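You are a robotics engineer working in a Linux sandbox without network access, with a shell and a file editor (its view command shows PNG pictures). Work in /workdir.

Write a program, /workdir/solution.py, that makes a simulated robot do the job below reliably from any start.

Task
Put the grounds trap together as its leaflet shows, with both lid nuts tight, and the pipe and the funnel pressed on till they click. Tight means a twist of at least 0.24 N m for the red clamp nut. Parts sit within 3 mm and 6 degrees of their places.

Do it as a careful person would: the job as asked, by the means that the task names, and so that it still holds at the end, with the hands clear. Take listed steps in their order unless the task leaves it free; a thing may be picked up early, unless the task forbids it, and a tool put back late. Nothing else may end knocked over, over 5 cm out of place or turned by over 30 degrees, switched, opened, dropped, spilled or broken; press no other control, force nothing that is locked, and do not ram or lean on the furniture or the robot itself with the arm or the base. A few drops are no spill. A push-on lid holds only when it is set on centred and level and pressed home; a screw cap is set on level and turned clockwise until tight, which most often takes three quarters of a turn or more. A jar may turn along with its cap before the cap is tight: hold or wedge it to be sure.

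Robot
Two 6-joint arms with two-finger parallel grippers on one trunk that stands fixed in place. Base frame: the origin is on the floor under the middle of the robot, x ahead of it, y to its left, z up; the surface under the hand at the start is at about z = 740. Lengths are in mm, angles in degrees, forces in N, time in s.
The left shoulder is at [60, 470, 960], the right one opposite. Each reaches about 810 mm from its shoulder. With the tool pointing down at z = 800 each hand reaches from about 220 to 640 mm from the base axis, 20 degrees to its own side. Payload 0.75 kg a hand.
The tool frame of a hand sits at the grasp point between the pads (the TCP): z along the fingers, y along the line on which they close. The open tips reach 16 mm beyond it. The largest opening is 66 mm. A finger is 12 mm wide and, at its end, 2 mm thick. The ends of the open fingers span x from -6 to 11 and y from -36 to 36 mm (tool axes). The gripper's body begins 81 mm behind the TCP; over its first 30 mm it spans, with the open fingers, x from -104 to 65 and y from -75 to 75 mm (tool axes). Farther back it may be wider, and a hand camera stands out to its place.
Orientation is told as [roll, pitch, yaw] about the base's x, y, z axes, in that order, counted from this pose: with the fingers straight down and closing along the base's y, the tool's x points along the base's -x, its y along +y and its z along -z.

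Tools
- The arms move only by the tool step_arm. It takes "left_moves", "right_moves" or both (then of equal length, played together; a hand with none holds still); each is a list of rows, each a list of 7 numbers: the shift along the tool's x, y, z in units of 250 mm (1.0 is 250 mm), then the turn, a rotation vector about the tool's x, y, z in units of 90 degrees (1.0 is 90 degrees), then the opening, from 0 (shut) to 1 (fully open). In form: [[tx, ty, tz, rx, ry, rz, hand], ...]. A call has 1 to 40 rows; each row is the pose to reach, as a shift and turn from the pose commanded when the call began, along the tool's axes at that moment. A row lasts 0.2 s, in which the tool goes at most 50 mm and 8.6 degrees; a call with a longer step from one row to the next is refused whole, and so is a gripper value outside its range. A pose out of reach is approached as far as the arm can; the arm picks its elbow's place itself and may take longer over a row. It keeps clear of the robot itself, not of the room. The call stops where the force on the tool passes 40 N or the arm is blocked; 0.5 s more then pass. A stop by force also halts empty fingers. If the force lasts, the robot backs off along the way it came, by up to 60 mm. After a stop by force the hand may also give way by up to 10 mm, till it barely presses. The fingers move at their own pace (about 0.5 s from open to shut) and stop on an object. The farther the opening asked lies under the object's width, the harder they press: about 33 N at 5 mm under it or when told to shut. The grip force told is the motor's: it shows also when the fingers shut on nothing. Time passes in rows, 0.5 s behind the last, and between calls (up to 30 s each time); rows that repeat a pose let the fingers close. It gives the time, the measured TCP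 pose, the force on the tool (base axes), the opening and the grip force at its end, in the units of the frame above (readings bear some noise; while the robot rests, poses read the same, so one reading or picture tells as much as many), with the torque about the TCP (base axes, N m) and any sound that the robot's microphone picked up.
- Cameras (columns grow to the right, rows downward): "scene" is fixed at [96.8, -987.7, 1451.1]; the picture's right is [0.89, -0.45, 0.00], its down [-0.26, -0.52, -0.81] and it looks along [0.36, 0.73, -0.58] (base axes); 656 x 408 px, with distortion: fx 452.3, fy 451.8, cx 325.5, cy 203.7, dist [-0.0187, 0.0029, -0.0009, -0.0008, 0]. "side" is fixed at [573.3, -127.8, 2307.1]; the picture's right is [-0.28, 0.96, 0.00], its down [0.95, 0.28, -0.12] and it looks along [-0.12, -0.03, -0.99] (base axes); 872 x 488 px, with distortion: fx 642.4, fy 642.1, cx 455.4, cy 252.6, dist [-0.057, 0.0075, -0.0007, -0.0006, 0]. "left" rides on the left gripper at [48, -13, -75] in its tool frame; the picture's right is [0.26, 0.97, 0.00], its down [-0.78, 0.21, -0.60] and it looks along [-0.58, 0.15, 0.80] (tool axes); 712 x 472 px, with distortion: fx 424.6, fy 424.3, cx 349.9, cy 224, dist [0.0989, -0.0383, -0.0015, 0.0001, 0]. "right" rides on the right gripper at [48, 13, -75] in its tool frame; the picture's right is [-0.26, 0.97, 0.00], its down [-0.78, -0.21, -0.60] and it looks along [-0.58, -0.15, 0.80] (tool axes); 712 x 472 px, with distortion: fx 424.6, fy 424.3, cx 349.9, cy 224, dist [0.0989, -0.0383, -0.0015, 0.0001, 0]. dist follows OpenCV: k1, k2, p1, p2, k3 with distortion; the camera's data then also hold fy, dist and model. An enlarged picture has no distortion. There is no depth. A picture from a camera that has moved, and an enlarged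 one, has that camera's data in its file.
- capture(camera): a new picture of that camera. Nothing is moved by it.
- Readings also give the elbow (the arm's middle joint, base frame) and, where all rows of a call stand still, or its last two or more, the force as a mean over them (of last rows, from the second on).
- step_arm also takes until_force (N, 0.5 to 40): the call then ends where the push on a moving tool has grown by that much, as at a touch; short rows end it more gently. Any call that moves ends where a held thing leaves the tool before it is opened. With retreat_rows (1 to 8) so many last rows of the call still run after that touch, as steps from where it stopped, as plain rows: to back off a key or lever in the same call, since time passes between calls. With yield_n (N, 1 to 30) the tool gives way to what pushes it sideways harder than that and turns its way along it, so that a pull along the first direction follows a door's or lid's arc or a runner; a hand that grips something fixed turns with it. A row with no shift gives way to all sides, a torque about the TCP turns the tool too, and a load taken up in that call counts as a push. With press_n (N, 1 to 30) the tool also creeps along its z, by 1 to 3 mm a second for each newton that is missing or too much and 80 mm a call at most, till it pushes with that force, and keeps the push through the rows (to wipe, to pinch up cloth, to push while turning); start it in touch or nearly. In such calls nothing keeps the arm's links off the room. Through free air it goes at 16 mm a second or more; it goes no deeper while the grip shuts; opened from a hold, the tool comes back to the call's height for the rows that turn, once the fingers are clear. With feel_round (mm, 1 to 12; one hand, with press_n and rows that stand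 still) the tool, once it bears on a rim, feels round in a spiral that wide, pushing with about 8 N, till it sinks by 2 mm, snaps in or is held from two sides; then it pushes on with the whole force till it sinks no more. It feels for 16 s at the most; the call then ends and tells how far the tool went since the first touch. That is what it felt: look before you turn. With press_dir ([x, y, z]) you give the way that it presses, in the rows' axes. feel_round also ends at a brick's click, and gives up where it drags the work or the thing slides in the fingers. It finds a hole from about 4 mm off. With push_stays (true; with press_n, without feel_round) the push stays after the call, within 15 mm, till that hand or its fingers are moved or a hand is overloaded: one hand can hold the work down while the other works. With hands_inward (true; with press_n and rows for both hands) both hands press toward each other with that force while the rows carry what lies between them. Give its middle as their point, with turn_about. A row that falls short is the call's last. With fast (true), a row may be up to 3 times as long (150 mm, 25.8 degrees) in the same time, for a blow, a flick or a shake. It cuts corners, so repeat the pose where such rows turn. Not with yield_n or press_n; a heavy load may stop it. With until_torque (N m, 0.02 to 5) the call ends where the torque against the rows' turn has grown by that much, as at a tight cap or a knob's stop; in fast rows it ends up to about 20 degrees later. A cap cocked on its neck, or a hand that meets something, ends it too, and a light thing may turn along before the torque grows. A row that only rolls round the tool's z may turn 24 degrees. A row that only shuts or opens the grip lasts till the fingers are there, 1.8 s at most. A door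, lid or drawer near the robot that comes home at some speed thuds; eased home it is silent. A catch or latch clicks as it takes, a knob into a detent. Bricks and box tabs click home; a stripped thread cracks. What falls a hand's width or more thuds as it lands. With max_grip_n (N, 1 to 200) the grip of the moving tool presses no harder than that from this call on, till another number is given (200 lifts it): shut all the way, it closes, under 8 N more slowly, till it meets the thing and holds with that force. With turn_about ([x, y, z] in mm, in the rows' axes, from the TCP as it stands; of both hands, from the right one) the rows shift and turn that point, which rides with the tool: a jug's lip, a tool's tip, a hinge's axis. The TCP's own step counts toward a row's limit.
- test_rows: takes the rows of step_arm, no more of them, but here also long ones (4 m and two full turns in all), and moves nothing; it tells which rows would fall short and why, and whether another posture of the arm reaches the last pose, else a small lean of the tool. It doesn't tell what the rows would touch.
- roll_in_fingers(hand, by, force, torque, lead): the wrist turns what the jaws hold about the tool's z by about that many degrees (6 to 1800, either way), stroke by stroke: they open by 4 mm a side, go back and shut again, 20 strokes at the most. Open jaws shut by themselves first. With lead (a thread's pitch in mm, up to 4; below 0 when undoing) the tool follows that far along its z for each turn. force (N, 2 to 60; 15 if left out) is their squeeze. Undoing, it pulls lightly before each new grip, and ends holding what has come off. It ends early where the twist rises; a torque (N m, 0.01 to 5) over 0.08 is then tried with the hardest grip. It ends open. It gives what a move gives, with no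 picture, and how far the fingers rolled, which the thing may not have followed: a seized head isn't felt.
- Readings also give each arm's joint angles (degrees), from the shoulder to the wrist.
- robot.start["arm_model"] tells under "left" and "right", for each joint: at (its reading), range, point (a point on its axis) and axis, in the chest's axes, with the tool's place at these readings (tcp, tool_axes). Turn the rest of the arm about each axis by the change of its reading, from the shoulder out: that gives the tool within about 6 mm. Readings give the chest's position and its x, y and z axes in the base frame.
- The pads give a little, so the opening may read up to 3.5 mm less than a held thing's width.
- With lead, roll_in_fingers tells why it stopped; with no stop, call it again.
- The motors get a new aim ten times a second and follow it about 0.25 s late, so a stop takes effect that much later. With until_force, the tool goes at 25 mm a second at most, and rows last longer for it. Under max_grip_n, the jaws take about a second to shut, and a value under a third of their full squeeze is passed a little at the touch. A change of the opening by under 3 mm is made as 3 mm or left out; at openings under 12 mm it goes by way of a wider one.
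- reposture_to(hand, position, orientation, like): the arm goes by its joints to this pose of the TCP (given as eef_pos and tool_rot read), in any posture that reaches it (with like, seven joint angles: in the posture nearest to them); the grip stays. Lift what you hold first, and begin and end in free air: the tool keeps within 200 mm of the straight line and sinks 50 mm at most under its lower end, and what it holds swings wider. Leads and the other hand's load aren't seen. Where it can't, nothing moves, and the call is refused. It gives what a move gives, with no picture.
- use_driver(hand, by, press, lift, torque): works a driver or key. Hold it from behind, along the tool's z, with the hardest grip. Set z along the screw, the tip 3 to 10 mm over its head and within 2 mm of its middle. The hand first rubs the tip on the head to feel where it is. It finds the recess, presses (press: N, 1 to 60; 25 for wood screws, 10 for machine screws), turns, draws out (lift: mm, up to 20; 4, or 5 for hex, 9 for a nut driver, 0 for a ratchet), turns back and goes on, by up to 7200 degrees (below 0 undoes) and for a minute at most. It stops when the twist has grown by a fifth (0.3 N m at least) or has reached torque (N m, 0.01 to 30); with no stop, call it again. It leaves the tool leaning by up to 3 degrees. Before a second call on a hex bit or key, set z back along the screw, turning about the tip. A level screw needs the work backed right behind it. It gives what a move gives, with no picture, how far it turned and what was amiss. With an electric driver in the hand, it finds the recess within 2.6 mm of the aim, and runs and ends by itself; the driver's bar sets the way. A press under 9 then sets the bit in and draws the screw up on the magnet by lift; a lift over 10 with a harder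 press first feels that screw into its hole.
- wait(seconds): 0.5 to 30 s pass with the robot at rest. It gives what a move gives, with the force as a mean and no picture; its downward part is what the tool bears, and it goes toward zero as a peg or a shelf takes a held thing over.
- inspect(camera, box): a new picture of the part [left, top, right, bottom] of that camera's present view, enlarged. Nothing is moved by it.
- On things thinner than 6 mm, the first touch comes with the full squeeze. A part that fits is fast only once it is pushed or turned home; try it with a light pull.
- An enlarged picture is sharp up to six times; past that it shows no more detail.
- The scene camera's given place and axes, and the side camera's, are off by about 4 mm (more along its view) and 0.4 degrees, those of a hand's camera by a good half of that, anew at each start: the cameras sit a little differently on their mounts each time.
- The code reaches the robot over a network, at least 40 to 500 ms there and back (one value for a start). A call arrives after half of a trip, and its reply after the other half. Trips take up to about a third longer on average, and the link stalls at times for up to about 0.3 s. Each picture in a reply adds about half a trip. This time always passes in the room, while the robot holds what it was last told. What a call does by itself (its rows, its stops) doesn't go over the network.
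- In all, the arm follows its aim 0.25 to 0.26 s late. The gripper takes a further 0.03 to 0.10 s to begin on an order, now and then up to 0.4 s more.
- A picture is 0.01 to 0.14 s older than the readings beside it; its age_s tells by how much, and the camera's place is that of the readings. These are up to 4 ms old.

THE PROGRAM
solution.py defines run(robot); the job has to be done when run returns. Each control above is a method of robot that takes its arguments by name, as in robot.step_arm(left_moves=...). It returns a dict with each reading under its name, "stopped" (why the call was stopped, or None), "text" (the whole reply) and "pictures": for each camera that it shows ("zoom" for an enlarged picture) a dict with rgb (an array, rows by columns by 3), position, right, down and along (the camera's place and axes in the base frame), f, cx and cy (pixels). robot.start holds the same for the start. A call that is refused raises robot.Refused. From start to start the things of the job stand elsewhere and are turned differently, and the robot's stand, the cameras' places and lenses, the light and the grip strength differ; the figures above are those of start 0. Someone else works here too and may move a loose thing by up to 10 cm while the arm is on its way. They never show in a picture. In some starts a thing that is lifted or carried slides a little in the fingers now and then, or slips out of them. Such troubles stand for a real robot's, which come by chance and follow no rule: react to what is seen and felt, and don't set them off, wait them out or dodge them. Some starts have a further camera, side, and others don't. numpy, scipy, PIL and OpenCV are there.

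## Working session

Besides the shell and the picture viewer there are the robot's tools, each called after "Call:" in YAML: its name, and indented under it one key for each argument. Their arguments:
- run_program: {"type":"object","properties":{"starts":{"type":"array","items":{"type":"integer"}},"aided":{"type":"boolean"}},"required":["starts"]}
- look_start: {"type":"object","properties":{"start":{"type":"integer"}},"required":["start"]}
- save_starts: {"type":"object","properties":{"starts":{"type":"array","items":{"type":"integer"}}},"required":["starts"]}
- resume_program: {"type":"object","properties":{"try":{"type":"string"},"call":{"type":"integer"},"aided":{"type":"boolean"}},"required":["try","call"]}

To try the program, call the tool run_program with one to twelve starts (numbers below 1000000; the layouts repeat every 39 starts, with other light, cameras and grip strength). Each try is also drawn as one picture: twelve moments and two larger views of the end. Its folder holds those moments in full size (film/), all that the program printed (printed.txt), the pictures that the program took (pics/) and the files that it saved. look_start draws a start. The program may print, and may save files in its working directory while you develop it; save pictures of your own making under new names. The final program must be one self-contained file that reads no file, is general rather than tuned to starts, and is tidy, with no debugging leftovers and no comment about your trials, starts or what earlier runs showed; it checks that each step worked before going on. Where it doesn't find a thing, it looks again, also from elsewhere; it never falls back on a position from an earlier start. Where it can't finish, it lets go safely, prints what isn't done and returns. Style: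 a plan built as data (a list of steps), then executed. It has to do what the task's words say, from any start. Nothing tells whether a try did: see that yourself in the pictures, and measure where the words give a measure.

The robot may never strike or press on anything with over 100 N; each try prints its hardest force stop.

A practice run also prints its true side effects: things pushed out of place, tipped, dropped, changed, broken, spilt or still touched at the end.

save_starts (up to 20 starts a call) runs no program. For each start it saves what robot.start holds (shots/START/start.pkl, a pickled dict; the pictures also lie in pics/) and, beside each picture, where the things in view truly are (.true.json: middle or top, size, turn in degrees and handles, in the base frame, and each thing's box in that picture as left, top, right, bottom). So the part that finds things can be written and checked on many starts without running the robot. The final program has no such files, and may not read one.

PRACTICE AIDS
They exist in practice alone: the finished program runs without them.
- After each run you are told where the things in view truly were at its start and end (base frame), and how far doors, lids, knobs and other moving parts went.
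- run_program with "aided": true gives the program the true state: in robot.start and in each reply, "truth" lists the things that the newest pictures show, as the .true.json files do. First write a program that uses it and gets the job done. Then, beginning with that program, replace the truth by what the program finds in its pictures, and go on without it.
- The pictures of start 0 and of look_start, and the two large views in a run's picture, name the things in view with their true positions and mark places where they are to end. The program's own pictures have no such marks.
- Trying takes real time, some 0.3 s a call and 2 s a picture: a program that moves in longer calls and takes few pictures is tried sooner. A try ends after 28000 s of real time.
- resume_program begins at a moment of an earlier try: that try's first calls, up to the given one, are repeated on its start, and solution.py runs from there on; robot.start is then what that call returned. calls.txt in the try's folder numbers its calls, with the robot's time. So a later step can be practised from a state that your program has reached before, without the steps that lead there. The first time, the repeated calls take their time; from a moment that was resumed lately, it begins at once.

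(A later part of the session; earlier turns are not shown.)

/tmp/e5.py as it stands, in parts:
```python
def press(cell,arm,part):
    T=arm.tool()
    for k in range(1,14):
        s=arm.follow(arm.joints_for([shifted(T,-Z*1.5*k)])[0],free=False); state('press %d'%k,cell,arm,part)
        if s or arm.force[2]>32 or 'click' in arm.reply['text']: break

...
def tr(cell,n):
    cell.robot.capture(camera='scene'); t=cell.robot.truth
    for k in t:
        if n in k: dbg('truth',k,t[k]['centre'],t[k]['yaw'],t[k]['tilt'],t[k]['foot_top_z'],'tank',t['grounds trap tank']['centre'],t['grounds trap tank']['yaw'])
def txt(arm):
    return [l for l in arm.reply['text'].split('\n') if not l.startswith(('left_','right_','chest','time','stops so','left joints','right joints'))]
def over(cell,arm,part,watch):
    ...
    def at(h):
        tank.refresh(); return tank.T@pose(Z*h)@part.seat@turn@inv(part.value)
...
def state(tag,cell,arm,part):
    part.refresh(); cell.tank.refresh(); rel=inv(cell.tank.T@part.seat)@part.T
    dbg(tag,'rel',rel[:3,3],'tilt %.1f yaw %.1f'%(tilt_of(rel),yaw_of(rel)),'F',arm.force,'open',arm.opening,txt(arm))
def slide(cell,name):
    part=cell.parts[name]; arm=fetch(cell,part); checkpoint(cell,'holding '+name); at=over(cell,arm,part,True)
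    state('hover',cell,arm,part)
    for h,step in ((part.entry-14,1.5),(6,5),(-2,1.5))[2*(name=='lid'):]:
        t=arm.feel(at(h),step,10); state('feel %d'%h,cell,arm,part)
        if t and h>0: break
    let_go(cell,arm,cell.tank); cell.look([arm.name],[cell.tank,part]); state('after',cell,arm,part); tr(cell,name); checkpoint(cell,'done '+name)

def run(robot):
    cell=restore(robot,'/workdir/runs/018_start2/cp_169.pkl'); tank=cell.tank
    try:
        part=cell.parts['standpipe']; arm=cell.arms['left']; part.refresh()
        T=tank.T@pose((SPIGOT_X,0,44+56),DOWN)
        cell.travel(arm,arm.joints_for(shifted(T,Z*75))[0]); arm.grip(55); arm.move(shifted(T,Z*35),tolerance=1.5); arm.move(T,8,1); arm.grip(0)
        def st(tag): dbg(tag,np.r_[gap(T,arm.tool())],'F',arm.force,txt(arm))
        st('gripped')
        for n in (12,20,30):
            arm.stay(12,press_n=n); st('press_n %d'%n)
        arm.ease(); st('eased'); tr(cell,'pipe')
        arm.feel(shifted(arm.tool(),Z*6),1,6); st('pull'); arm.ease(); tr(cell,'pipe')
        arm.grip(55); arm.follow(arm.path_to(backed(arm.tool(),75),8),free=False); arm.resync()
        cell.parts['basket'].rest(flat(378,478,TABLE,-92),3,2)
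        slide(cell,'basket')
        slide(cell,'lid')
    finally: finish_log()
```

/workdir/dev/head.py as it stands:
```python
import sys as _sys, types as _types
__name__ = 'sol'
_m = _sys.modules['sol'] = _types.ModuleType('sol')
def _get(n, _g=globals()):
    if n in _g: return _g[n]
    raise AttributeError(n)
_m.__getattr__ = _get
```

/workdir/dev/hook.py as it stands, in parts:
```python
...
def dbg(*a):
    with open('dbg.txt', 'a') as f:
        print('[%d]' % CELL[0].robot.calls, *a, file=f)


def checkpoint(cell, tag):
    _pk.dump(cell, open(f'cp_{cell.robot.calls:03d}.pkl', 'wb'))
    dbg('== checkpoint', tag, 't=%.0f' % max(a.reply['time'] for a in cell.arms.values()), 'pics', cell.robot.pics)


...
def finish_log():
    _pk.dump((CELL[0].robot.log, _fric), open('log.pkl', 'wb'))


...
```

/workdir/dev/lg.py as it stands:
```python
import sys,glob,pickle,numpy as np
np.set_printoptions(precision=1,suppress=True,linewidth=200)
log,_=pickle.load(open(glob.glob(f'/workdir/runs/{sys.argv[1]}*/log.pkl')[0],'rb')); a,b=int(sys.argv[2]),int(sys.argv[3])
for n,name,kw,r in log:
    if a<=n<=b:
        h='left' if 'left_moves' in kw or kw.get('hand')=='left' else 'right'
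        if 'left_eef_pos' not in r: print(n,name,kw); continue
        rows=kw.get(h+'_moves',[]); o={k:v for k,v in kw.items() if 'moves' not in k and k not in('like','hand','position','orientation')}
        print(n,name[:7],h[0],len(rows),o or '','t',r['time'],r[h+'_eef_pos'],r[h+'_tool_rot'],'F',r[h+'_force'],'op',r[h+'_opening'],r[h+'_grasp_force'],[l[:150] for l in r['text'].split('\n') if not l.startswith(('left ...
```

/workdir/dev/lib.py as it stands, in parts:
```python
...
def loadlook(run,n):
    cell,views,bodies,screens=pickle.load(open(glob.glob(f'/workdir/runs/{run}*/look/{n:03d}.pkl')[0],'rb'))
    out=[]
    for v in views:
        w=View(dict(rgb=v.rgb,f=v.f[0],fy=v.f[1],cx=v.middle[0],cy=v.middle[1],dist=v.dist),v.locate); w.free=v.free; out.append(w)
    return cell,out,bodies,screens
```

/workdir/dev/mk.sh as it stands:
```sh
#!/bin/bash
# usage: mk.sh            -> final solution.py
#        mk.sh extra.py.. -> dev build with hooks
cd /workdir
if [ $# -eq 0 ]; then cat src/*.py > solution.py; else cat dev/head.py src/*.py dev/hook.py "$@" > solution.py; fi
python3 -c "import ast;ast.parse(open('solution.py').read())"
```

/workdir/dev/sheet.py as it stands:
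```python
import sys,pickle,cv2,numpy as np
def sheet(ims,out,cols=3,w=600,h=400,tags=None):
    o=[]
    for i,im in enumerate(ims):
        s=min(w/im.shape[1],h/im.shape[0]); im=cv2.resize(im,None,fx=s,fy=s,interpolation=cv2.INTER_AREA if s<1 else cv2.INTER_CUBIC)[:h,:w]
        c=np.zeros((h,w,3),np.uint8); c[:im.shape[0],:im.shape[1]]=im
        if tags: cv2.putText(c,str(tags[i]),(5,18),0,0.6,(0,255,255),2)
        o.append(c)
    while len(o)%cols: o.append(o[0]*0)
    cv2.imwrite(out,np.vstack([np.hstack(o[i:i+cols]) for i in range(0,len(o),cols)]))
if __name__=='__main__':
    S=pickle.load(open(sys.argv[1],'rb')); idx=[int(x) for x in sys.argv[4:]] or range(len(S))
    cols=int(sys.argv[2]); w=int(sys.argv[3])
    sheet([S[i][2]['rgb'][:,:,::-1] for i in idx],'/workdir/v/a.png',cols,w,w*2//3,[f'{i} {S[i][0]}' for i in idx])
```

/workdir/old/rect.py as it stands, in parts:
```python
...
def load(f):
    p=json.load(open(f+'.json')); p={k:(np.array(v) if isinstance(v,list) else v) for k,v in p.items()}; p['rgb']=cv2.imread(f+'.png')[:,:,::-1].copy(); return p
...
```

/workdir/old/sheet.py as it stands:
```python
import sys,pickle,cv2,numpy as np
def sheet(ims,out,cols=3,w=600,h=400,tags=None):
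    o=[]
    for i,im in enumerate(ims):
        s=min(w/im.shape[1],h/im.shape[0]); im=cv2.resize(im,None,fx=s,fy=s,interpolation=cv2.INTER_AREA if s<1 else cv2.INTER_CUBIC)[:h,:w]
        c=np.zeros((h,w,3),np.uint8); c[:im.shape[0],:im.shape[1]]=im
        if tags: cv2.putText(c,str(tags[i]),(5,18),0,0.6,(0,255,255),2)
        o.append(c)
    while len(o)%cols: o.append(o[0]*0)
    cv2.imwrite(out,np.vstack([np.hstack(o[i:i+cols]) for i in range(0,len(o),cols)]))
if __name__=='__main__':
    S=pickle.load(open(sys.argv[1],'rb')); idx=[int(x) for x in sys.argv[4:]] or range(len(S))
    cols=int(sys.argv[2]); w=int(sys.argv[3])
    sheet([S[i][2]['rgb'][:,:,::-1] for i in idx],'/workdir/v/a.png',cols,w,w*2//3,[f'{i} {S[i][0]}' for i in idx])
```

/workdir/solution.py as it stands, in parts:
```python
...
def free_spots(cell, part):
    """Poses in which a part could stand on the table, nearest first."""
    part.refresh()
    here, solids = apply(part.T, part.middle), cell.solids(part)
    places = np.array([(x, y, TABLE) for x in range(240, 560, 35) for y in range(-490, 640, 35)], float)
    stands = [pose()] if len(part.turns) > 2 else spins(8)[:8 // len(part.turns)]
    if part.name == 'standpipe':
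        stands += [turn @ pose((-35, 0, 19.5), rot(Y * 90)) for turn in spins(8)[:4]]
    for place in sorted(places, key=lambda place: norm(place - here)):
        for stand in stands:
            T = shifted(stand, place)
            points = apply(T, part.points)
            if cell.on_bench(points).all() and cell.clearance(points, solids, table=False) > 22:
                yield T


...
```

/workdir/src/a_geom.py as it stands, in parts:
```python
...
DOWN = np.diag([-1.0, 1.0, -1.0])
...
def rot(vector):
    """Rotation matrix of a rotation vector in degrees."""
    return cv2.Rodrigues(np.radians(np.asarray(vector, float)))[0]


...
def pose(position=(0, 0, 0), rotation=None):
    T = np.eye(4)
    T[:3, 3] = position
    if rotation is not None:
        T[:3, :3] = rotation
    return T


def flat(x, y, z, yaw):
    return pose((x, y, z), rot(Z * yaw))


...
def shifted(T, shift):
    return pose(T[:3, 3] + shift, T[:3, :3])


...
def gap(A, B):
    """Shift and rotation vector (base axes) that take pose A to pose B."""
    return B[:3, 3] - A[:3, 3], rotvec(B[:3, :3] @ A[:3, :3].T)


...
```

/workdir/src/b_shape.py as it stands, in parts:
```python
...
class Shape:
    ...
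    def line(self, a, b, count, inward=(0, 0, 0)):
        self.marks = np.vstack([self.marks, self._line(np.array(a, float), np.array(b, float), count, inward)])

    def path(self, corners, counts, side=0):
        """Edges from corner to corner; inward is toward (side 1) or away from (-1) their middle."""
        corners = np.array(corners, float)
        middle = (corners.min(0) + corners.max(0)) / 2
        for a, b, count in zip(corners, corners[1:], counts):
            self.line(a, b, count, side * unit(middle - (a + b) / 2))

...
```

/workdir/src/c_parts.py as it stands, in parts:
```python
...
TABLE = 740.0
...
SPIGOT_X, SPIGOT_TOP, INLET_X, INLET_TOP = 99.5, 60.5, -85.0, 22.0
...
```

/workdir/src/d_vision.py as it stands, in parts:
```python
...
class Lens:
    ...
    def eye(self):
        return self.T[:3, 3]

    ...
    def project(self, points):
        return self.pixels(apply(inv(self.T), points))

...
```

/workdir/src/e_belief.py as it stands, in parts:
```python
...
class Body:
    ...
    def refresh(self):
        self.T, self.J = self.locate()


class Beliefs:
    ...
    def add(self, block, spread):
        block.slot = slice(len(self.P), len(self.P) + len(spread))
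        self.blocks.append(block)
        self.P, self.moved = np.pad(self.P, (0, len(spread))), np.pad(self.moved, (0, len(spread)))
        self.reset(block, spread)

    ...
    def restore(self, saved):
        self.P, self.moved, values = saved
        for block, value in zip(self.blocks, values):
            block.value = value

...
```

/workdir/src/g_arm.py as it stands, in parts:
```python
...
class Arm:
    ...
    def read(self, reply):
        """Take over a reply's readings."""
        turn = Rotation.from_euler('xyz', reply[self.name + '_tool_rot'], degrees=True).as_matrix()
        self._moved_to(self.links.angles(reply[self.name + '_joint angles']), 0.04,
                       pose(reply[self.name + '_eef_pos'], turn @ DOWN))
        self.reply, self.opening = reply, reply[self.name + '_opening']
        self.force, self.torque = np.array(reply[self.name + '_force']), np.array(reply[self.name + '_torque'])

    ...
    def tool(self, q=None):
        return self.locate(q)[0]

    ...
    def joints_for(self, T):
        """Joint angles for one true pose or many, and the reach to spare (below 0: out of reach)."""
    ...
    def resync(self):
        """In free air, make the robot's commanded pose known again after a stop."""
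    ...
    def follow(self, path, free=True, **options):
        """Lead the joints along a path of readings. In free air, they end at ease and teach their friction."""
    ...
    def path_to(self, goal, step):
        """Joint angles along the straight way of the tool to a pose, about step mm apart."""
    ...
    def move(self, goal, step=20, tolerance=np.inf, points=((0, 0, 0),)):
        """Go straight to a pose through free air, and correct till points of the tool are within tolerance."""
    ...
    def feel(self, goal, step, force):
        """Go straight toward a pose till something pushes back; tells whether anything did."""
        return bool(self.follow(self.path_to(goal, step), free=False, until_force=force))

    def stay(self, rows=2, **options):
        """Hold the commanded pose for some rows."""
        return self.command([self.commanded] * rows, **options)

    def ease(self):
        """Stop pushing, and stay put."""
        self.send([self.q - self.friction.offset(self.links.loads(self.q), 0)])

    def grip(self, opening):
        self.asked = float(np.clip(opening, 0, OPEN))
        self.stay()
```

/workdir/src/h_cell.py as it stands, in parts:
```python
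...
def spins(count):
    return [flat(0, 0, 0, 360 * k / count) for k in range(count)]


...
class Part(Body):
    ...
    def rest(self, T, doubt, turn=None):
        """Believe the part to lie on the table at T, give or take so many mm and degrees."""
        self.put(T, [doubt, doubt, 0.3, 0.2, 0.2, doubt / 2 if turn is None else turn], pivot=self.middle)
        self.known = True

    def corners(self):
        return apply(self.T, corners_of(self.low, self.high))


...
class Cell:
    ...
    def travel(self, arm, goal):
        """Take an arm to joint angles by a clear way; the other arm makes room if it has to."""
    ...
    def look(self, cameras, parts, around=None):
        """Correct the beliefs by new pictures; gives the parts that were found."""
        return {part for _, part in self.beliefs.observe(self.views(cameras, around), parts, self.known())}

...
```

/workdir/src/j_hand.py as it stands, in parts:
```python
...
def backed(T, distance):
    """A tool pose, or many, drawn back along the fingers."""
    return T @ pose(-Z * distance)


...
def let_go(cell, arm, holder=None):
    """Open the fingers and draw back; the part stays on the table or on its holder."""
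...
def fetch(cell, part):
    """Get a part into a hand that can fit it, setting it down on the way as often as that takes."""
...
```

View /workdir/v/a.png

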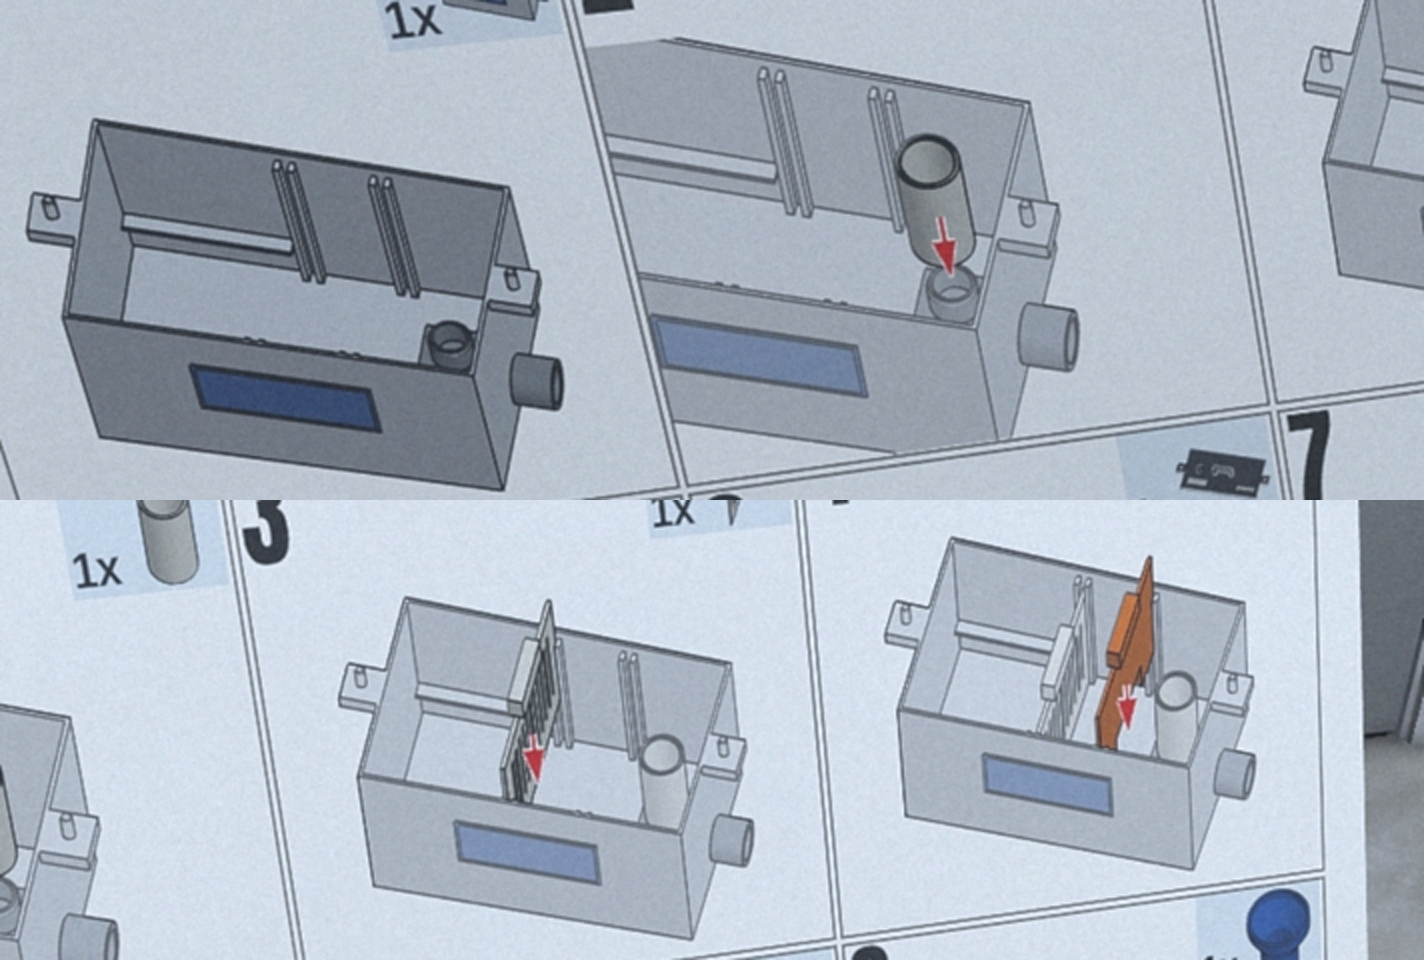

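```bash
cd /workdir && ls runs/018_start2/*.pkl && python3 - <<'E'
s=open('/tmp/e5.py').read()
head=s[:s.index('def run(robot)')]
open('/tmp/ecommon.py','w').write(head)
open('/tmp/e6.py','w').write(head+'''
def run(robot):
    cell=restore(robot,'/workdir/runs/018_start2/cp_169.pkl'); tank=cell.tank
    try:
        part=cell.parts['standpipe']; arm=cell.arms['left']; part.refresh()
        T=tank.T@pose((SPIGOT_X,0,44+70),DOWN)@pose((-4.4,0,-15))
        cell.travel(arm,arm.joints_for(shifted(T,Z*45))[0]); arm.grip(33.5); arm.move(shifted(T,Z*15),tolerance=1.5); arm.move(shifted(T,Z*4),8,0.7)
        def st(tag): dbg(tag,np.r_[gap(T,arm.tool())],'F',arm.force,arm.opening,txt(arm))
        st('hover'); cell.robot.inspect(camera='right',box=[280,90,440,200])
        arm.feel(shifted(T,-Z*3),1,6); st('touch')
        for n in (10,15,20,25,30):
            arm.stay(10,press_n=n); st('press_n %d'%n)
            if gap(T,arm.tool())[0][2]<-4: break
        cell.robot.inspect(camera='right',box=[280,90,440,200])
        arm.ease(); st('eased'); tr(cell,'pipe')
        arm.follow(arm.path_to(backed(arm.tool(),55),8),free=False); arm.resync(); arm.grip(66)
        cell.parts['basket'].rest(flat(*cell.robot.truth['strainer basket']['centre'][:2],TABLE,-92),3,2)
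        slide(cell,'basket')
    finally: finish_log()
''')
E
dev/mk.sh /tmp/e6.py
```

```text
runs/018_start2/cp_027.pkl
runs/018_start2/cp_104.pkl
runs/018_start2/cp_112.pkl
runs/018_start2/cp_136.pkl
runs/018_start2/cp_146.pkl
runs/018_start2/cp_169.pkl
runs/018_start2/log.pkl
```

Call:
resume_program:
  try: "018_start2"
  call: 169
  aided: true

```text
start 2: the program ran to its end; ended at 523 s after 52 calls; force stops 0; side effects: none; picture: runs/020_start2/film.png
truly, at the start (base frame, mm): grounds trap tank middle [438.0, 85.0, 813.0], turned 95.0 degrees; white baffle middle [470.0, 297.0, 811.0], turned -90.0 degrees; orange baffle middle [470.0, 354.0, 811.0], turned -90.0 degrees; strainer basket middle [321.0, 461.0, 780.0], turned -92.0 degrees; trap lid middle [398.0, -271.0, 758.0], turned 9.0 degrees; white standpipe middle [254.0, 65.0, 759.0], turned 101.0 degrees; red clamp nut middle [237.0, -54.0, 748.0], turned -29.0 degrees; red clamp nut middle [294.0, 168.0, 748.0], turned -50.0 degrees; blue inlet funnel middle [264.0, 274.0, 765.0], turned 59.0 degrees
truly, at the end (base frame, mm): grounds trap tank middle [439.0, 85.0, 813.0], turned 95.0 degrees; white baffle middle [439.0, 71.0, 806.0], turned 95.0 degrees; orange baffle middle [435.0, 134.0, 807.0], turned -85.0 degrees; strainer basket middle [447.0, 1.0, 820.0], turned -85.0 degrees; trap lid middle [398.0, -271.0, 758.0], turned 9.0 degrees; white standpipe middle [430.0, 183.0, 819.0], turned 173.0 degrees; red clamp nut middle [237.0, -54.0, 748.0], turned -29.0 degrees; red clamp nut middle [294.0, 168.0, 748.0], turned -50.0 degrees; blue inlet funnel middle [264.0, 274.0, 765.0], turned 59.0 degrees; trap leaflet middle [753.0, -205.0, 873.0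], turned -93.0 degrees
```

```bash
cd /workdir && cut -c1-250 runs/020_start2/dbg.txt; python3 dev/lg.py 020 176 186 | cut -c1-200; python3 -c "
import sys; sys.path.insert(0,'dev')
from sheet import sheet
import cv2,glob
fs=sorted(glob.glob('runs/020_start2/pics/*zoom.png'))[:2]
sheet([cv2.imread(f) for f in fs],'v/a.png',2,712,472)"
```

```text
[169] restored left [0.3 0.  0.2] 0.0
[169] restored right [ 0.1 -0.2  0.4] 0.0
[174] hover [-0.6 -0.3  4.2 -0.1  0.1  0. ] F [-1.1 -0.1 -0.3] 33.2 []
[176] touch [ 0.4 -0.5 -0.6 -0.3 -0.  -0. ] F [ 1.  -1.2  3.2] 33.2 ["stopped in row 9 (left hand): the force on the tool changed by as much as was asked; the commanded pose now lies on the row's line, as far along as the tool got"]
[177] press_n 10 [ 1.1 -0.9 -0.8 -0.6 -0.3 -0.2] F [-0.7  1.1 11. ] 33.6 []
[178] press_n 15 [ 1.2 -0.9 -0.6 -0.9 -0.6 -0.1] F [-3.5  3.7 14.6] 34.0 []
[179] press_n 20 [ 1.5 -0.8 -0.6 -1.  -0.8 -0.2] F [-5.1  5.  20.6] 34.4 []
[180] press_n 25 [ 1.7 -0.9 -0.5 -1.3 -1.1 -0.2] F [-9.4  6.7 24.8] 34.9 []
[181] press_n 30 [ 2.1 -1.  -0.5 -1.4 -1.2 -0.3] F [-10.1   9.6  30.5] 35.1 []
[183] eased [ 2.3 -1.6 -0.1 -1.4 -1.3 -0.4] F [-8.3  5.8 13. ] 34.2 []
[184] truth white standpipe [430.0, 183.0, 819.0] 173.0 180 [784.0, 854.0] tank [438.0, 85.0, 813.0] 95.0
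[189] look 0.2s basket 0.85(695) d3.1/0.3
[193] grasp basket left 4 1 miss [-0.5 -1.  -0.4  0.  -0.  -0.1] F [-0.9 -0.9 -0.9] cost 9.162484951665363
[194] shut 12.6 F [0.2 0.6 0.5] moved [-0.5 -1.  -0.4  0.  -0.  -0.1]
[195] lifted 12.6 F [ 1.5 -0.8 -0.9]
[195] == checkpoint holding basket t=474 pics 35
[200] look 0.6s tank 0.00(0),0.58(759) d0.1/0.0 | basket 0.81(102),0.88(758) d1.6/0.5
[200] inhand change [ 0.6 -0.9 -1.   0.5 -0.   0.2] doubt [0.22, 0.44, 0.35, 0.09, 0.12, 0.15]
[208] aligned [-1.2 -0.5 -0.9  0.1 -0.   0. ]
[210] look 0.2s tank 0.00(0),0.54(732) d0.0/0.0 | basket 0.86(103),0.94(798) d0.3/0.0
[210] inhand change [ 0.2 -0.  -0.1  0.   0.  -0. ] doubt [0.19, 0.36, 0.31, 0.08, 0.1, 0.11]
[213] aligned [-0.5  0.2  0.  -0.3 -0.1  0.1]
[213] hover rel [-0.1  0.3 95. ] tilt 0.3 yaw 0.1 F [-0.4  0.3 -1.9] open 12.6 []
[214] feel 77 rel [-0.5  0.  78.1] tilt 0.2 yaw 0.0 F [ 0.8 -0.3  0.1] open 12.6 []
[215] feel 6 rel [-0.9 -1.2  8.1] tilt 0.3 yaw 0.1 F [ 0.3 -2.1 -0.2] open 12.6 []
[216] feel -2 rel [-2.2 -1.5  2.7] tilt 0.5 yaw 0.1 F [-1.1  0.9  6. ] open 12.6 []
[220] look 0.3s tank 0.53(406) d0.1/0.0 | basket 0.85(685) d1.8/1.9
[220] after rel [-2.4 -0.1  1.7] tilt 1.6 yaw 0.3 F [ 4.4 -3.3 -0.4] open 36.5 []
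[221] truth strainer basket [447.0, 1.0, 820.0] -85.0 0 [780.0, 860.0] tank [439.0, 85.0, 813.0] 95.0
[221] == checkpoint done basket t=523 pics 41
176 step_ar l 10 {'until_force': 6} t 435.8 [429.6, 187.6, 869.8] [-0.5, 0.1, 91.2] F [1.0, -1.2, 3.2] op 33.2 0.3 ["stopped in row 9 (left hand): the force on the tool changed by as much as was asked
177 step_ar l 10 {'press_n': 10} t 438.5 [430.3, 187.1, 869.6] [-0.7, 0.4, 91.0] F [-0.7, 1.1, 11.0] op 33.6 0.9 
178 step_ar l 10 {'press_n': 15} t 441.1 [430.4, 187.2, 869.7] [-1.0, 0.7, 91.0] F [-3.5, 3.7, 14.6] op 34.0 2.7 
179 step_ar l 10 {'press_n': 20} t 443.7 [430.7, 187.2, 869.7] [-1.2, 0.8, 91.0] F [-5.1, 5.0, 20.6] op 34.4 3.9 
180 step_ar l 10 {'press_n': 25} t 446.4 [430.9, 187.1, 869.9] [-1.5, 1.0, 91.0] F [-9.4, 6.7, 24.8] op 34.9 4.6 
181 step_ar l 10 {'press_n': 30} t 449.0 [431.2, 187.1, 869.9] [-1.6, 1.2, 90.9] F [-10.1, 9.6, 30.5] op 35.1 5.3 
182 inspect {'camera': 'right', 'box': [280, 90, 440, 200]}
183 step_ar l 1  t 450.0 [431.5, 186.4, 870.3] [-1.7, 1.2, 90.8] F [-8.3, 5.8, 13.0] op 34.2 2.7 
184 capture {'camera': 'scene'}
185 step_ar l 9  t 452.6 [431.2, 186.6, 910.4] [-1.6, 0.9, 91.0] F [0.6, 0.5, -2.2] op 33.2 0.1 
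186 repostu l 0  t 453.4 [431.6, 187.1, 910.7] [-1.7, 0.8, 91.0] F [0.3, -0.7, -0.1] op 33.2 0.0 
```

View /workdir/v/a.png

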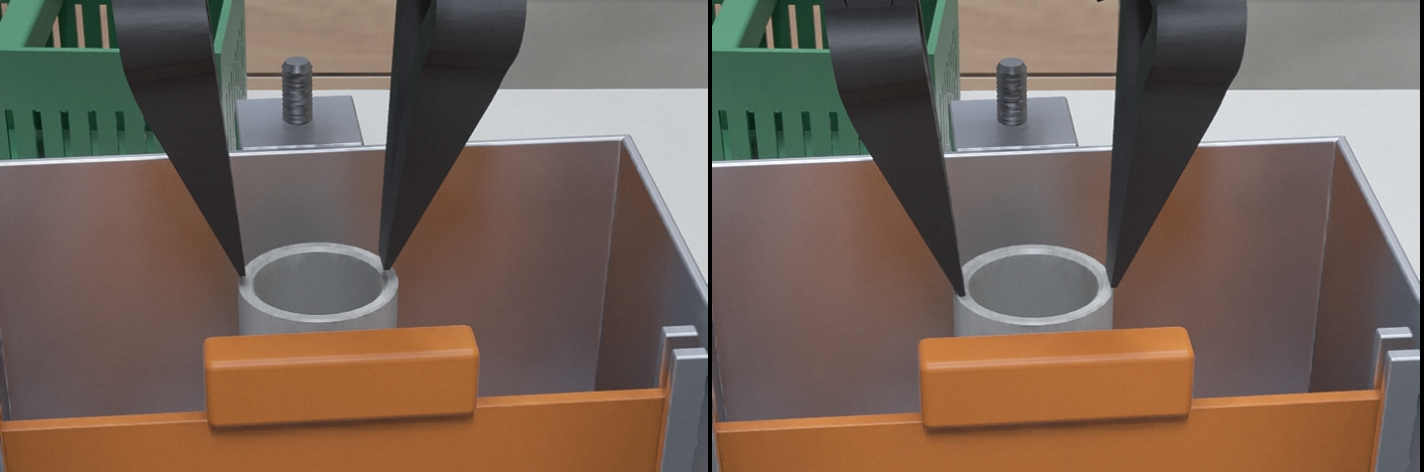

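```bash
cd /workdir && python3 -c "
import cv2,numpy as np
b=cv2.imread('runs/003_start0/pics/004_zoom.png')[::-1,::-1]
c=cv2.resize(b[55:250,160:390],None,fx=6,fy=6,interpolation=cv2.INTER_CUBIC)
for x in range(0,c.shape[1],100): cv2.line(c,(x,0),(x,8),(0,0,255)); cv2.putText(c,str(x),(x,20),0,0.4,(0,0,255))
cv2.imwrite('v/a.png',c)"
```

```text
(no output)
```

View /workdir/v/a.png

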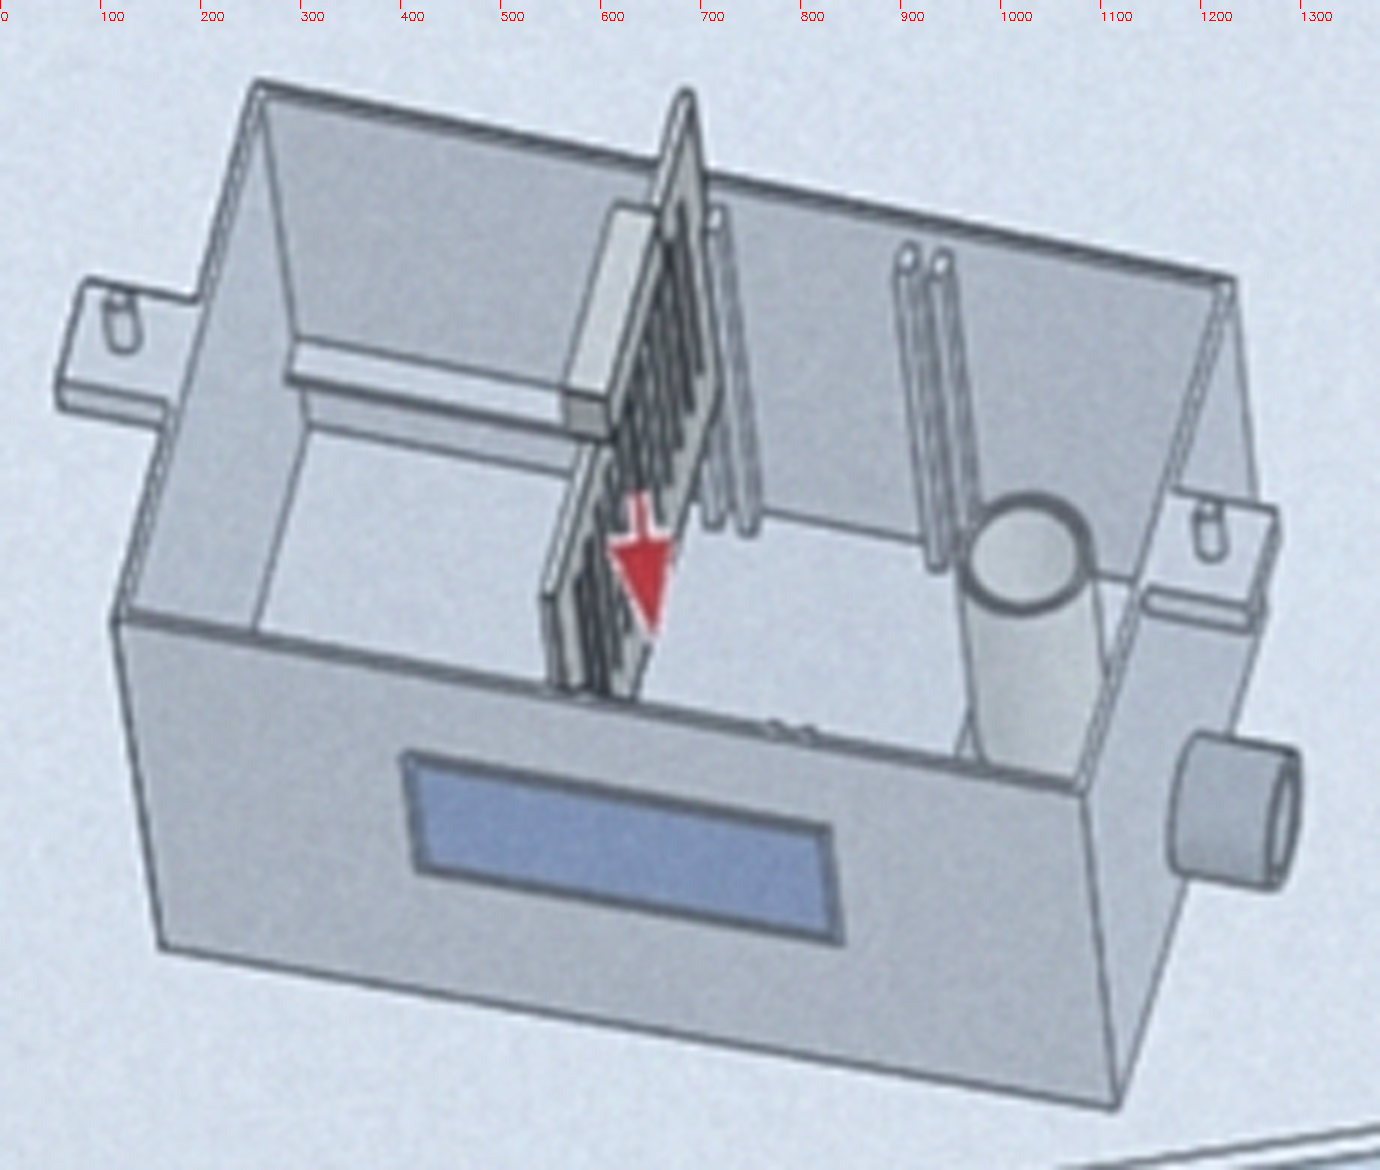

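```bash
cd /workdir && python3 - <<'E'
import numpy as np
from scipy.optimize import least_squares
P=np.array([(-140,85,128,257,80),(140,85,128,1233,278),(-140,-85,128,114,622),(140,-85,128,1083,795),(-140,-85,0,162,948),(140,-85,0,1117,1109),(-156,0,128,125,342),(156,0,128,1213,551),(-156,0,145.5,119,299),(156,0,145.5,1208,509),(-137.5,82.5,7,309,427),(140,85,0,1266,606)],float)[:11]
def pr(m,X):
    M=np.r_[m,1].reshape(3,4); h=np.c_[X,np.ones(len(X))]@M.T; return h[:,:2]/h[:,2:]
m0=np.array([3.4,.8,-.4,700,.7,-3,-2.6,780,0,0,0])
r=least_squares(lambda m:(pr(m,P[:,:3])-P[:,3:]).ravel(),m0,x_scale=[1,1,1,100]*2+[1e-4]*3); print(r.fun.round(1))
for name,xy,uv in (('pipe',(99.5,0),(1025,554)),('ledge',(-137.5,82.5),(295,339)),('floor',(-137.5,82.5),(309,427))):
    s=least_squares(lambda z:(pr(r.x,np.array([[xy[0]+z[1],xy[1],z[0]]]))[0]-uv),[100,0]); print(name,s.x)
E
```

```text
[-1.8  4.3  2.3  3.5 -0.6 -1.3  0.5 -0.1  2.7  3.2 -2.5  1.   0.7  1.7
 -0.7 -0.6 -0.5 -2.8  0.3 -3.6 -0.3 -5.3]
pipe [112.48825293  -0.38776091]
ledge [37.85856119 -0.55096912]
floor [ 4.98640333 -0.11878415]
```

```bash
cd /workdir && python3 - <<'E'
import pickle,glob
for f in sorted(glob.glob('runs/*/log.pkl')):
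    d=pickle.load(open(f,'rb')); log=d[0] if isinstance(d,tuple) else d
    seen=set()
    for e in log:
        n,name,kw,r=e
        for l in r.get('text','').split('\n'):
            if not l.startswith(('left_','right_','chest','time','left joints','right joints')) and name not in('capture','inspect'):
                k=''.join(c for c in l if not c.isdigit())[:70]
                if k not in seen: seen.add(k); print(f[5:8],n,name,l[:200])
E
grep -il -E "click|heard|sound" runs/*/calls.txt runs/*/printed.txt; sed -n 83,88p runs/018_start2/calls.txt | cut -c1-200
```

```text
83 268.7 s step_arm
84 270.1 s step_arm
85 274.9 s step_arm
86 276.1 s step_arm
87 277.3 s step_arm
88 278.5 s step_armTraceback (most recent call last):
  File "<stdin>", line 6, in <module>
ValueError: not enough values to unpack (expected 4, got 3)
```

```bash
cd /workdir && cat /tmp/ecommon.py > /tmp/e7.py && cat >> /tmp/e7.py <<'E'

def run(robot):
    cell=restore(robot,'/workdir/runs/018_start2/cp_027.pkl'); tank=cell.tank
    try:
        part=cell.parts['standpipe']; part.turns=part.turns[24:]
        part.value=part.value@pose(Z*70,rot(X*180))@pose(Z*70,rot(X*180)); part.refresh()
        dbg('axis',part.T[:3,2])
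        for k,ax in enumerate((1,-1)):
            T=part.T@(pose(Z*70,rot(X*180)) if k else np.eye(4))
        # keep the end that was up in the earlier tries down
        part.turns=np.array(spins(24))
        if FLIP: part.value=part.value@pose(Z*70,rot(X*180)); part.refresh()
        arm=fetch(cell,part); tr(cell,'pipe'); checkpoint(cell,'pipe in hand'); at=over(cell,arm,part,True)
        state('hover',cell,arm,part)
        arm.feel(at(5),1.5,8); state('feel',cell,arm,part)
        press(cell,arm,part)
        let_go(cell,arm,tank); cell.look([arm.name],[tank,part]); state('after',cell,arm,part); tr(cell,'pipe'); checkpoint(cell,'pipe')
    finally: finish_log()
FLIP=0
E
python3 - <<'E'
exec(open('/workdir/dev/lib.py').read())
c=pickle.load(open('/workdir/runs/018_start2/cp_027.pkl','rb')); p=c.parts['standpipe']; p.refresh(); print(p.T)
E
grep -E "grasp|put down" runs/018_start2/dbg.txt | head -5; python3 - <<'E'
import pickle
log,_=pickle.load(open('/workdir/runs/018_start2/log.pkl','rb'))
last=None
for n,name,kw,r in log:
    for t in r.get('truth') or []:
        if 'pipe' in t['name'] and (t['centre'],t['yaw'],t['tilt'])!=last: last=(t['centre'],t['yaw'],t['tilt']); print(n,last)
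    if n in (37,38,39,50,51,52) and 'left_eef_pos' in r: print(n,r['left_eef_pos'],r['left_tool_rot'],r['left_opening'])
E
```

```text
[[ -0.     0.19  -0.98 288.36]
 [ -0.    -0.98  -0.19  71.68]
 [ -1.     0.     0.   759.5 ]
 [  0.     0.     0.     1.  ]]
[35] grasp standpipe left 5 0 miss [ 0.6 -0.4 -0.2 -0.1 -0.2  0.1] F [ 0.  -0.5 -0.3] cost 13.864279666784771
[41] put down False [ 1.2 -0.4  0.2 -0.2 -0.3 -0.1] F [-0.9 -0.4  6.5]
[51] grasp standpipe left 4 12 miss [ 0.5  0.5  1.1  0.2 -0.4 -0.1] F [-2.1 -0.8  0. ] cost 16.78629585519851
[57] put down False [ 1.7 -0.2 -0.8 -0.4 -0.3  0. ] F [-3.1  0.1  2.5]
[67] grasp standpipe left 0 18 miss [ 0.2 -0.8 -0.5  0.  -0.1  0.3] F [ 0.7 -0.1 -0.3] cost 4.3267953300374655
1 ([254.0, 65.0, 759.0], 101.0, 90)
36 ([255.0, 63.0, 760.0], -38.0, 90)
37 ([254.0, 65.0, 798.0], -53.0, 90)
37 [256.7, 66.8, 798.5] [-0.2, 0.4, -173.1] 35.5
38 ([453.0, 285.0, 940.0], 86.0, 90)
38 [451.0, 285.9, 940.5] [0.0, -0.3, -10.3] 35.5
39 ([484.0, 456.0, 800.0], 163.0, 90)
39 [483.0, 453.4, 801.8] [-0.2, -0.1, 86.0] 35.5
40 ([482.0, 454.0, 767.0], -104.0, 90)
41 ([484.0, 455.0, 760.0], 174.0, 90)
42 ([484.0, 455.0, 760.0], 179.0, 90)
43 ([481.0, 455.0, 760.0], 180.0, 90)
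50 [480.2, 482.9, 782.2] [3.3, -44.6, -95.1] 55.0
51 [480.4, 462.0, 759.7] [3.6, -44.4, -95.5] 55.0
52 ([483.0, 455.0, 759.0], 180.0, 90)
52 [480.7, 462.3, 759.9] [3.6, -44.4, -95.5] 36.5
53 ([483.0, 456.0, 798.0], -179.0, 90)
54 ([514.0, 486.0, 813.0], 79.0, 166)
55 ([517.0, 489.0, 817.0], 95.0, 179)
56 ([516.0, 489.0, 785.0], 96.0, 180)
57 ([518.0, 488.0, 775.0], 95.0, 179)
58 ([519.0, 489.0, 775.0], 95.0, 179)
59 ([519.0, 488.0, 775.0], 95.0, 180)
69 ([518.0, 488.0, 814.0], 95.0, 180)
70 ([430.0, 182.0, 922.0], 173.0, 180)
71 ([430.0, 183.0, 846.0], 173.0, 180)
72 ([430.0, 182.0, 847.0], 173.0, 180)
75 ([428.0, 184.0, 841.0], 173.0, 180)
76 ([429.0, 183.0, 838.0], 173.0, 180)
77 ([429.0, 184.0, 841.0], 173.0, 180)
81 ([430.0, 183.0, 841.0], 173.0, 180)
82 ([429.0, 183.0, 841.0], 173.0, 180)
83 ([430.0, 184.0, 841.0], 173.0, 180)
84 ([429.0, 184.0, 840.0], 173.0, 180)
85 ([429.0, 184.0, 819.0], 173.0, 180)
89 ([430.0, 184.0, 819.0], 172.0, 180)
91 ([430.0, 183.0, 819.0], 172.0, 180)
92 ([430.0, 184.0, 819.0], 172.0, 180)
```

```bash
cd /workdir && sed -i 's/^FLIP=0/FLIP=1/' /tmp/e7.py && dev/mk.sh /tmp/e7.py && sed -i 's/for turn in spins(8)\[:4\]\]/for turn in spins(8)]/' solution.py
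```

```text
(no output)
```

Call:
resume_program:
  try: "018_start2"
  call: 27
  aided: true

```text
start 2: the program ran to its end; ended at 286 s after 72 calls; force stops 0; side effects: none; picture: runs/021_start2/film.png
truly, at the start (base frame, mm): grounds trap tank middle [438.0, 85.0, 813.0], turned 95.0 degrees; white baffle middle [470.0, 297.0, 811.0], turned -90.0 degrees; orange baffle middle [470.0, 354.0, 811.0], turned -90.0 degrees; strainer basket middle [321.0, 461.0, 780.0], turned -92.0 degrees; trap lid middle [398.0, -271.0, 758.0], turned 9.0 degrees; white standpipe middle [254.0, 65.0, 759.0], turned 101.0 degrees; red clamp nut middle [237.0, -54.0, 748.0], turned -29.0 degrees; red clamp nut middle [294.0, 168.0, 748.0], turned -50.0 degrees; blue inlet funnel middle [264.0, 274.0, 765.0], turned 59.0 degrees
truly, at the end (base frame, mm): grounds trap tank middle [438.0, 85.0, 813.0], turned 95.0 degrees; white baffle middle [470.0, 297.0, 811.0], turned -90.0 degrees; orange baffle middle [470.0, 354.0, 811.0], turned -90.0 degrees; strainer basket middle [321.0, 461.0, 780.0], turned -92.0 degrees; trap lid middle [398.0, -271.0, 758.0], turned 9.0 degrees; white standpipe middle [430.0, 184.0, 819.0], turned 145.0 degrees; red clamp nut middle [237.0, -54.0, 748.0], turned -29.0 degrees; red clamp nut middle [294.0, 168.0, 748.0], turned -50.0 degrees; blue inlet funnel middle [264.0, 274.0, 765.0], turned 59.0 degrees; trap leaflet middle [753.0, -205.0, 873.0], turned -93.0 degrees
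```

```bash
cd /workdir && cut -c1-230 runs/021_start2/dbg.txt | tail -32; python3 - <<'E'
import pickle
log,_=pickle.load(open('/workdir/runs/021_start2/log.pkl','rb'))
for n,name,kw,r in log:
    if 'left_eef_pos' in r:
        ls=[l for l in r['text'].split('\n') if not l.startswith(('left_','right_','chest','time','left joints','right joints'))]
        if ls: print(n,ls,[k for k in r if not k.startswith(('left','right','chest'))])
E
```

```text
[55] put down False [ 0.1  0.1 -0.8  0.1 -0.1 -0.1] F [-2.2  0.4  4.4]
[61] look 0.2s standp 0.59(401) d1.0/0.2
[65] grasp standpipe left 0 21 miss [ 0.1  1.1 -0.3  0.2  0.   0. ] F [ 0.3  0.5 -0.1] cost 4.231010260369679
[66] shut 37.4 F [-1.3  0.   0. ] moved [0.  0.9 0.1 0.2 0.1 0. ]
[67] lifted 37.4 F [ 2.6 -0.2  0. ]
[68] truth white standpipe [486.0, 488.0, 815.0] 83.0 0 [780.0, 851.0] tank [438.0, 85.0, 813.0] 95.0
[68] == checkpoint pipe in hand t=234 pics 12
[73] look 0.5s tank 0.72(215),0.67(868) d0.1/0.0 | standp 0.71(239),0.74(224) d1.1/0.3
[73] inhand change [-1.3  0.4 -0.6 -0.3 -0.  -0. ] doubt [0.18, 0.35, 0.29, 0.18, 0.17, 0.64]
[75] aligned [-0.4 -0.1  0.6 -0.2 -0.2 -0. ]
[77] look 0.2s tank 0.63(167),0.65(705) d0.0/0.0 | standp 0.71(230),0.71(253) d0.2/0.1
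[77] inhand change [ 0. -0. -0.  0. -0.  0.] doubt [0.15, 0.25, 0.22, 0.13, 0.12, 0.64]
[79] aligned [ 0.1 -0.3 -1.2  0.2  0.3  0.3]
[79] hover rel [-0.1  0.2 26.3] tilt 0.4 yaw 0.3 F [-0.9  0.8 -0.9] open 37.0 []
[80] feel rel [-0.5  0.   7.2] tilt 0.2 yaw -0.1 F [-2.5  1.4  0.3] open 37.0 ["stopped in row 15 (left hand): the force on the tool changed by as much as was asked; the commanded pose now lies on the row's line, as far along as t
[81] press 1 rel [-0.4  0.2  7.6] tilt 0.3 yaw -0.1 F [-1.1  2.  -2.1] open 37.0 []
[82] press 2 rel [-0.4  0.2  7.7] tilt 0.3 yaw -0.1 F [ 0.4  0.3 -0.4] open 37.0 []
[83] press 3 rel [-0.4  0.1  7.6] tilt 0.3 yaw -0.1 F [0.3 0.5 0.1] open 37.0 []
[84] press 4 rel [-0.9 -0.7  7.5] tilt 0.1 yaw -0.1 F [-0.2  0.3  0.3] open 37.0 []
[85] press 5 rel [-1.  -0.7  7.3] tilt 0.1 yaw -0.1 F [-1.3  0.5  0.1] open 37.0 []
[86] press 6 rel [-1.1 -0.9  7.1] tilt 0.1 yaw -0.1 F [-1.3  3.1  4.5] open 37.0 []
[87] press 7 rel [-1.3 -0.9  7.2] tilt 0.1 yaw 0.0 F [-3.5  4.7 10.4] open 37.0 []
[88] press 8 rel [-1.6 -0.9  7.1] tilt 0.2 yaw 0.0 F [-3.4  3.2 11. ] open 37.0 []
[89] press 9 rel [-1.7 -1.   6.9] tilt 0.2 yaw 0.0 F [-4.7  3.3 11.9] open 37.0 []
[90] press 10 rel [-1.7 -1.1  6.9] tilt 0.3 yaw 0.0 F [-5.6  3.5 14.1] open 37.0 []
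[91] press 11 rel [-2.3 -1.   6.3] tilt 0.4 yaw 0.1 F [-7.   4.7 14.2] open 37.0 []
[92] press 12 rel [-0.9 -0.8  5.2] tilt 0.2 yaw 0.1 F [-9.9  6.4 21. ] open 37.0 ['heard: snap']
[93] press 13 rel [-0.9 -0.8  5.2] tilt 0.2 yaw 0.1 F [-8.8  6.3 22.2] open 37.0 []
[98] look 0.2s tank 0.59(825) d0.1/0.0 | standp 0.64(351) d0.5/0.3
[98] after rel [-0.6 -0.2  6. ] tilt 0.2 yaw 0.1 F [ 1.9 -0.9  0.3] open 55.0 []
[99] truth white standpipe [430.0, 184.0, 819.0] 145.0 0 [784.0, 854.0] tank [438.0, 85.0, 813.0] 95.0
[99] == checkpoint pipe t=286 pics 18
80 ["stopped in row 15 (left hand): the force on the tool changed by as much as was asked; the commanded pose now lies on the row's line, as far along as the tool got"] ['stopped', 'text', 'time', 'stopped in row 15 (left hand)', 'truth']
92 ['heard: snap'] ['stopped', 'text', 'time', 'heard', 'truth']
```

```bash
cd /workdir && python3 - <<'E'
exec(open('/workdir/dev/lib.py').read())
log,_=pickle.load(open('/workdir/runs/021_start2/log.pkl','rb'))
for n,name,kw,r in log:
    for t in r.get('truth') or []:
        if 'pipe' in t['name'] and 79<n<95: print(n,t['centre'],t['foot_top_z'],t['yaw'],end=' | ')
ims=[];tags=[]
for run,ns in (('021',(61,73,98)),('018',(63,103))):
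    have=sorted(int(f[-7:-4]) for f in glob.glob(f'/workdir/runs/{run}*/look/*.pkl')); print(run,have)
    for n in have:
        if n<28 or n>104: continue
        cell,views,bodies,screens=loadlook(run,n); p=cell.parts['standpipe']; p.refresh()
        for v in views:
            px=v.project(p.corners()); lo=np.maximum(px.min(0)-5,0).astype(int); hi=(px.max(0)+5).astype(int)
            c=v.rgb[lo[1]:hi[1],lo[0]:hi[0],::-1]
            if c.size and n not in (77,): ims.append(c); tags.append(f'{run}/{n}')
sheet(ims,'/workdir/v/a.png',5,300,300,tags)
E
```

```text
80 [429.0, 183.0, 820.0] [785.0, 856.0] 145.0 | 81 [429.0, 183.0, 821.0] [785.0, 856.0] 145.0 | 82 [429.0, 183.0, 821.0] [786.0, 856.0] 145.0 | 83 [429.0, 183.0, 821.0] [785.0, 856.0] 145.0 | 84 [430.0, 183.0, 821.0] [785.0, 856.0] 145.0 | 85 [430.0, 183.0, 821.0] [785.0, 856.0] 145.0 | 86 [430.0, 183.0, 820.0] [785.0, 856.0] 145.0 | 87 [430.0, 183.0, 820.0] [785.0, 856.0] 145.0 | 88 [430.0, 183.0, 820.0] [785.0, 856.0] 145.0 | 89 [430.0, 183.0, 820.0] [784.0, 856.0] 145.0 | 90 [430.0, 183.0, 820.0] [784.0, 856.0] 145.0 | 91 [430.0, 182.0, 820.0] [784.0, 856.0] 145.0 | 92 [430.0, 184.0, 819.0] [784.0, 854.0] 145.0 | 93 [430.0, 184.0, 819.0] [784.0, 854.0] 145.0 | 94 [430.0, 184.0, 819.0] [784.0, 854.0] 145.0 | 021 [30, 46, 61, 73, 77, 98]
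018 [5, 6, 9, 12, 15, 19, 22, 25, 30, 48, 63, 74, 79, 103, 106, 117, 125, 135, 139, 150, 155, 168, 172]
```

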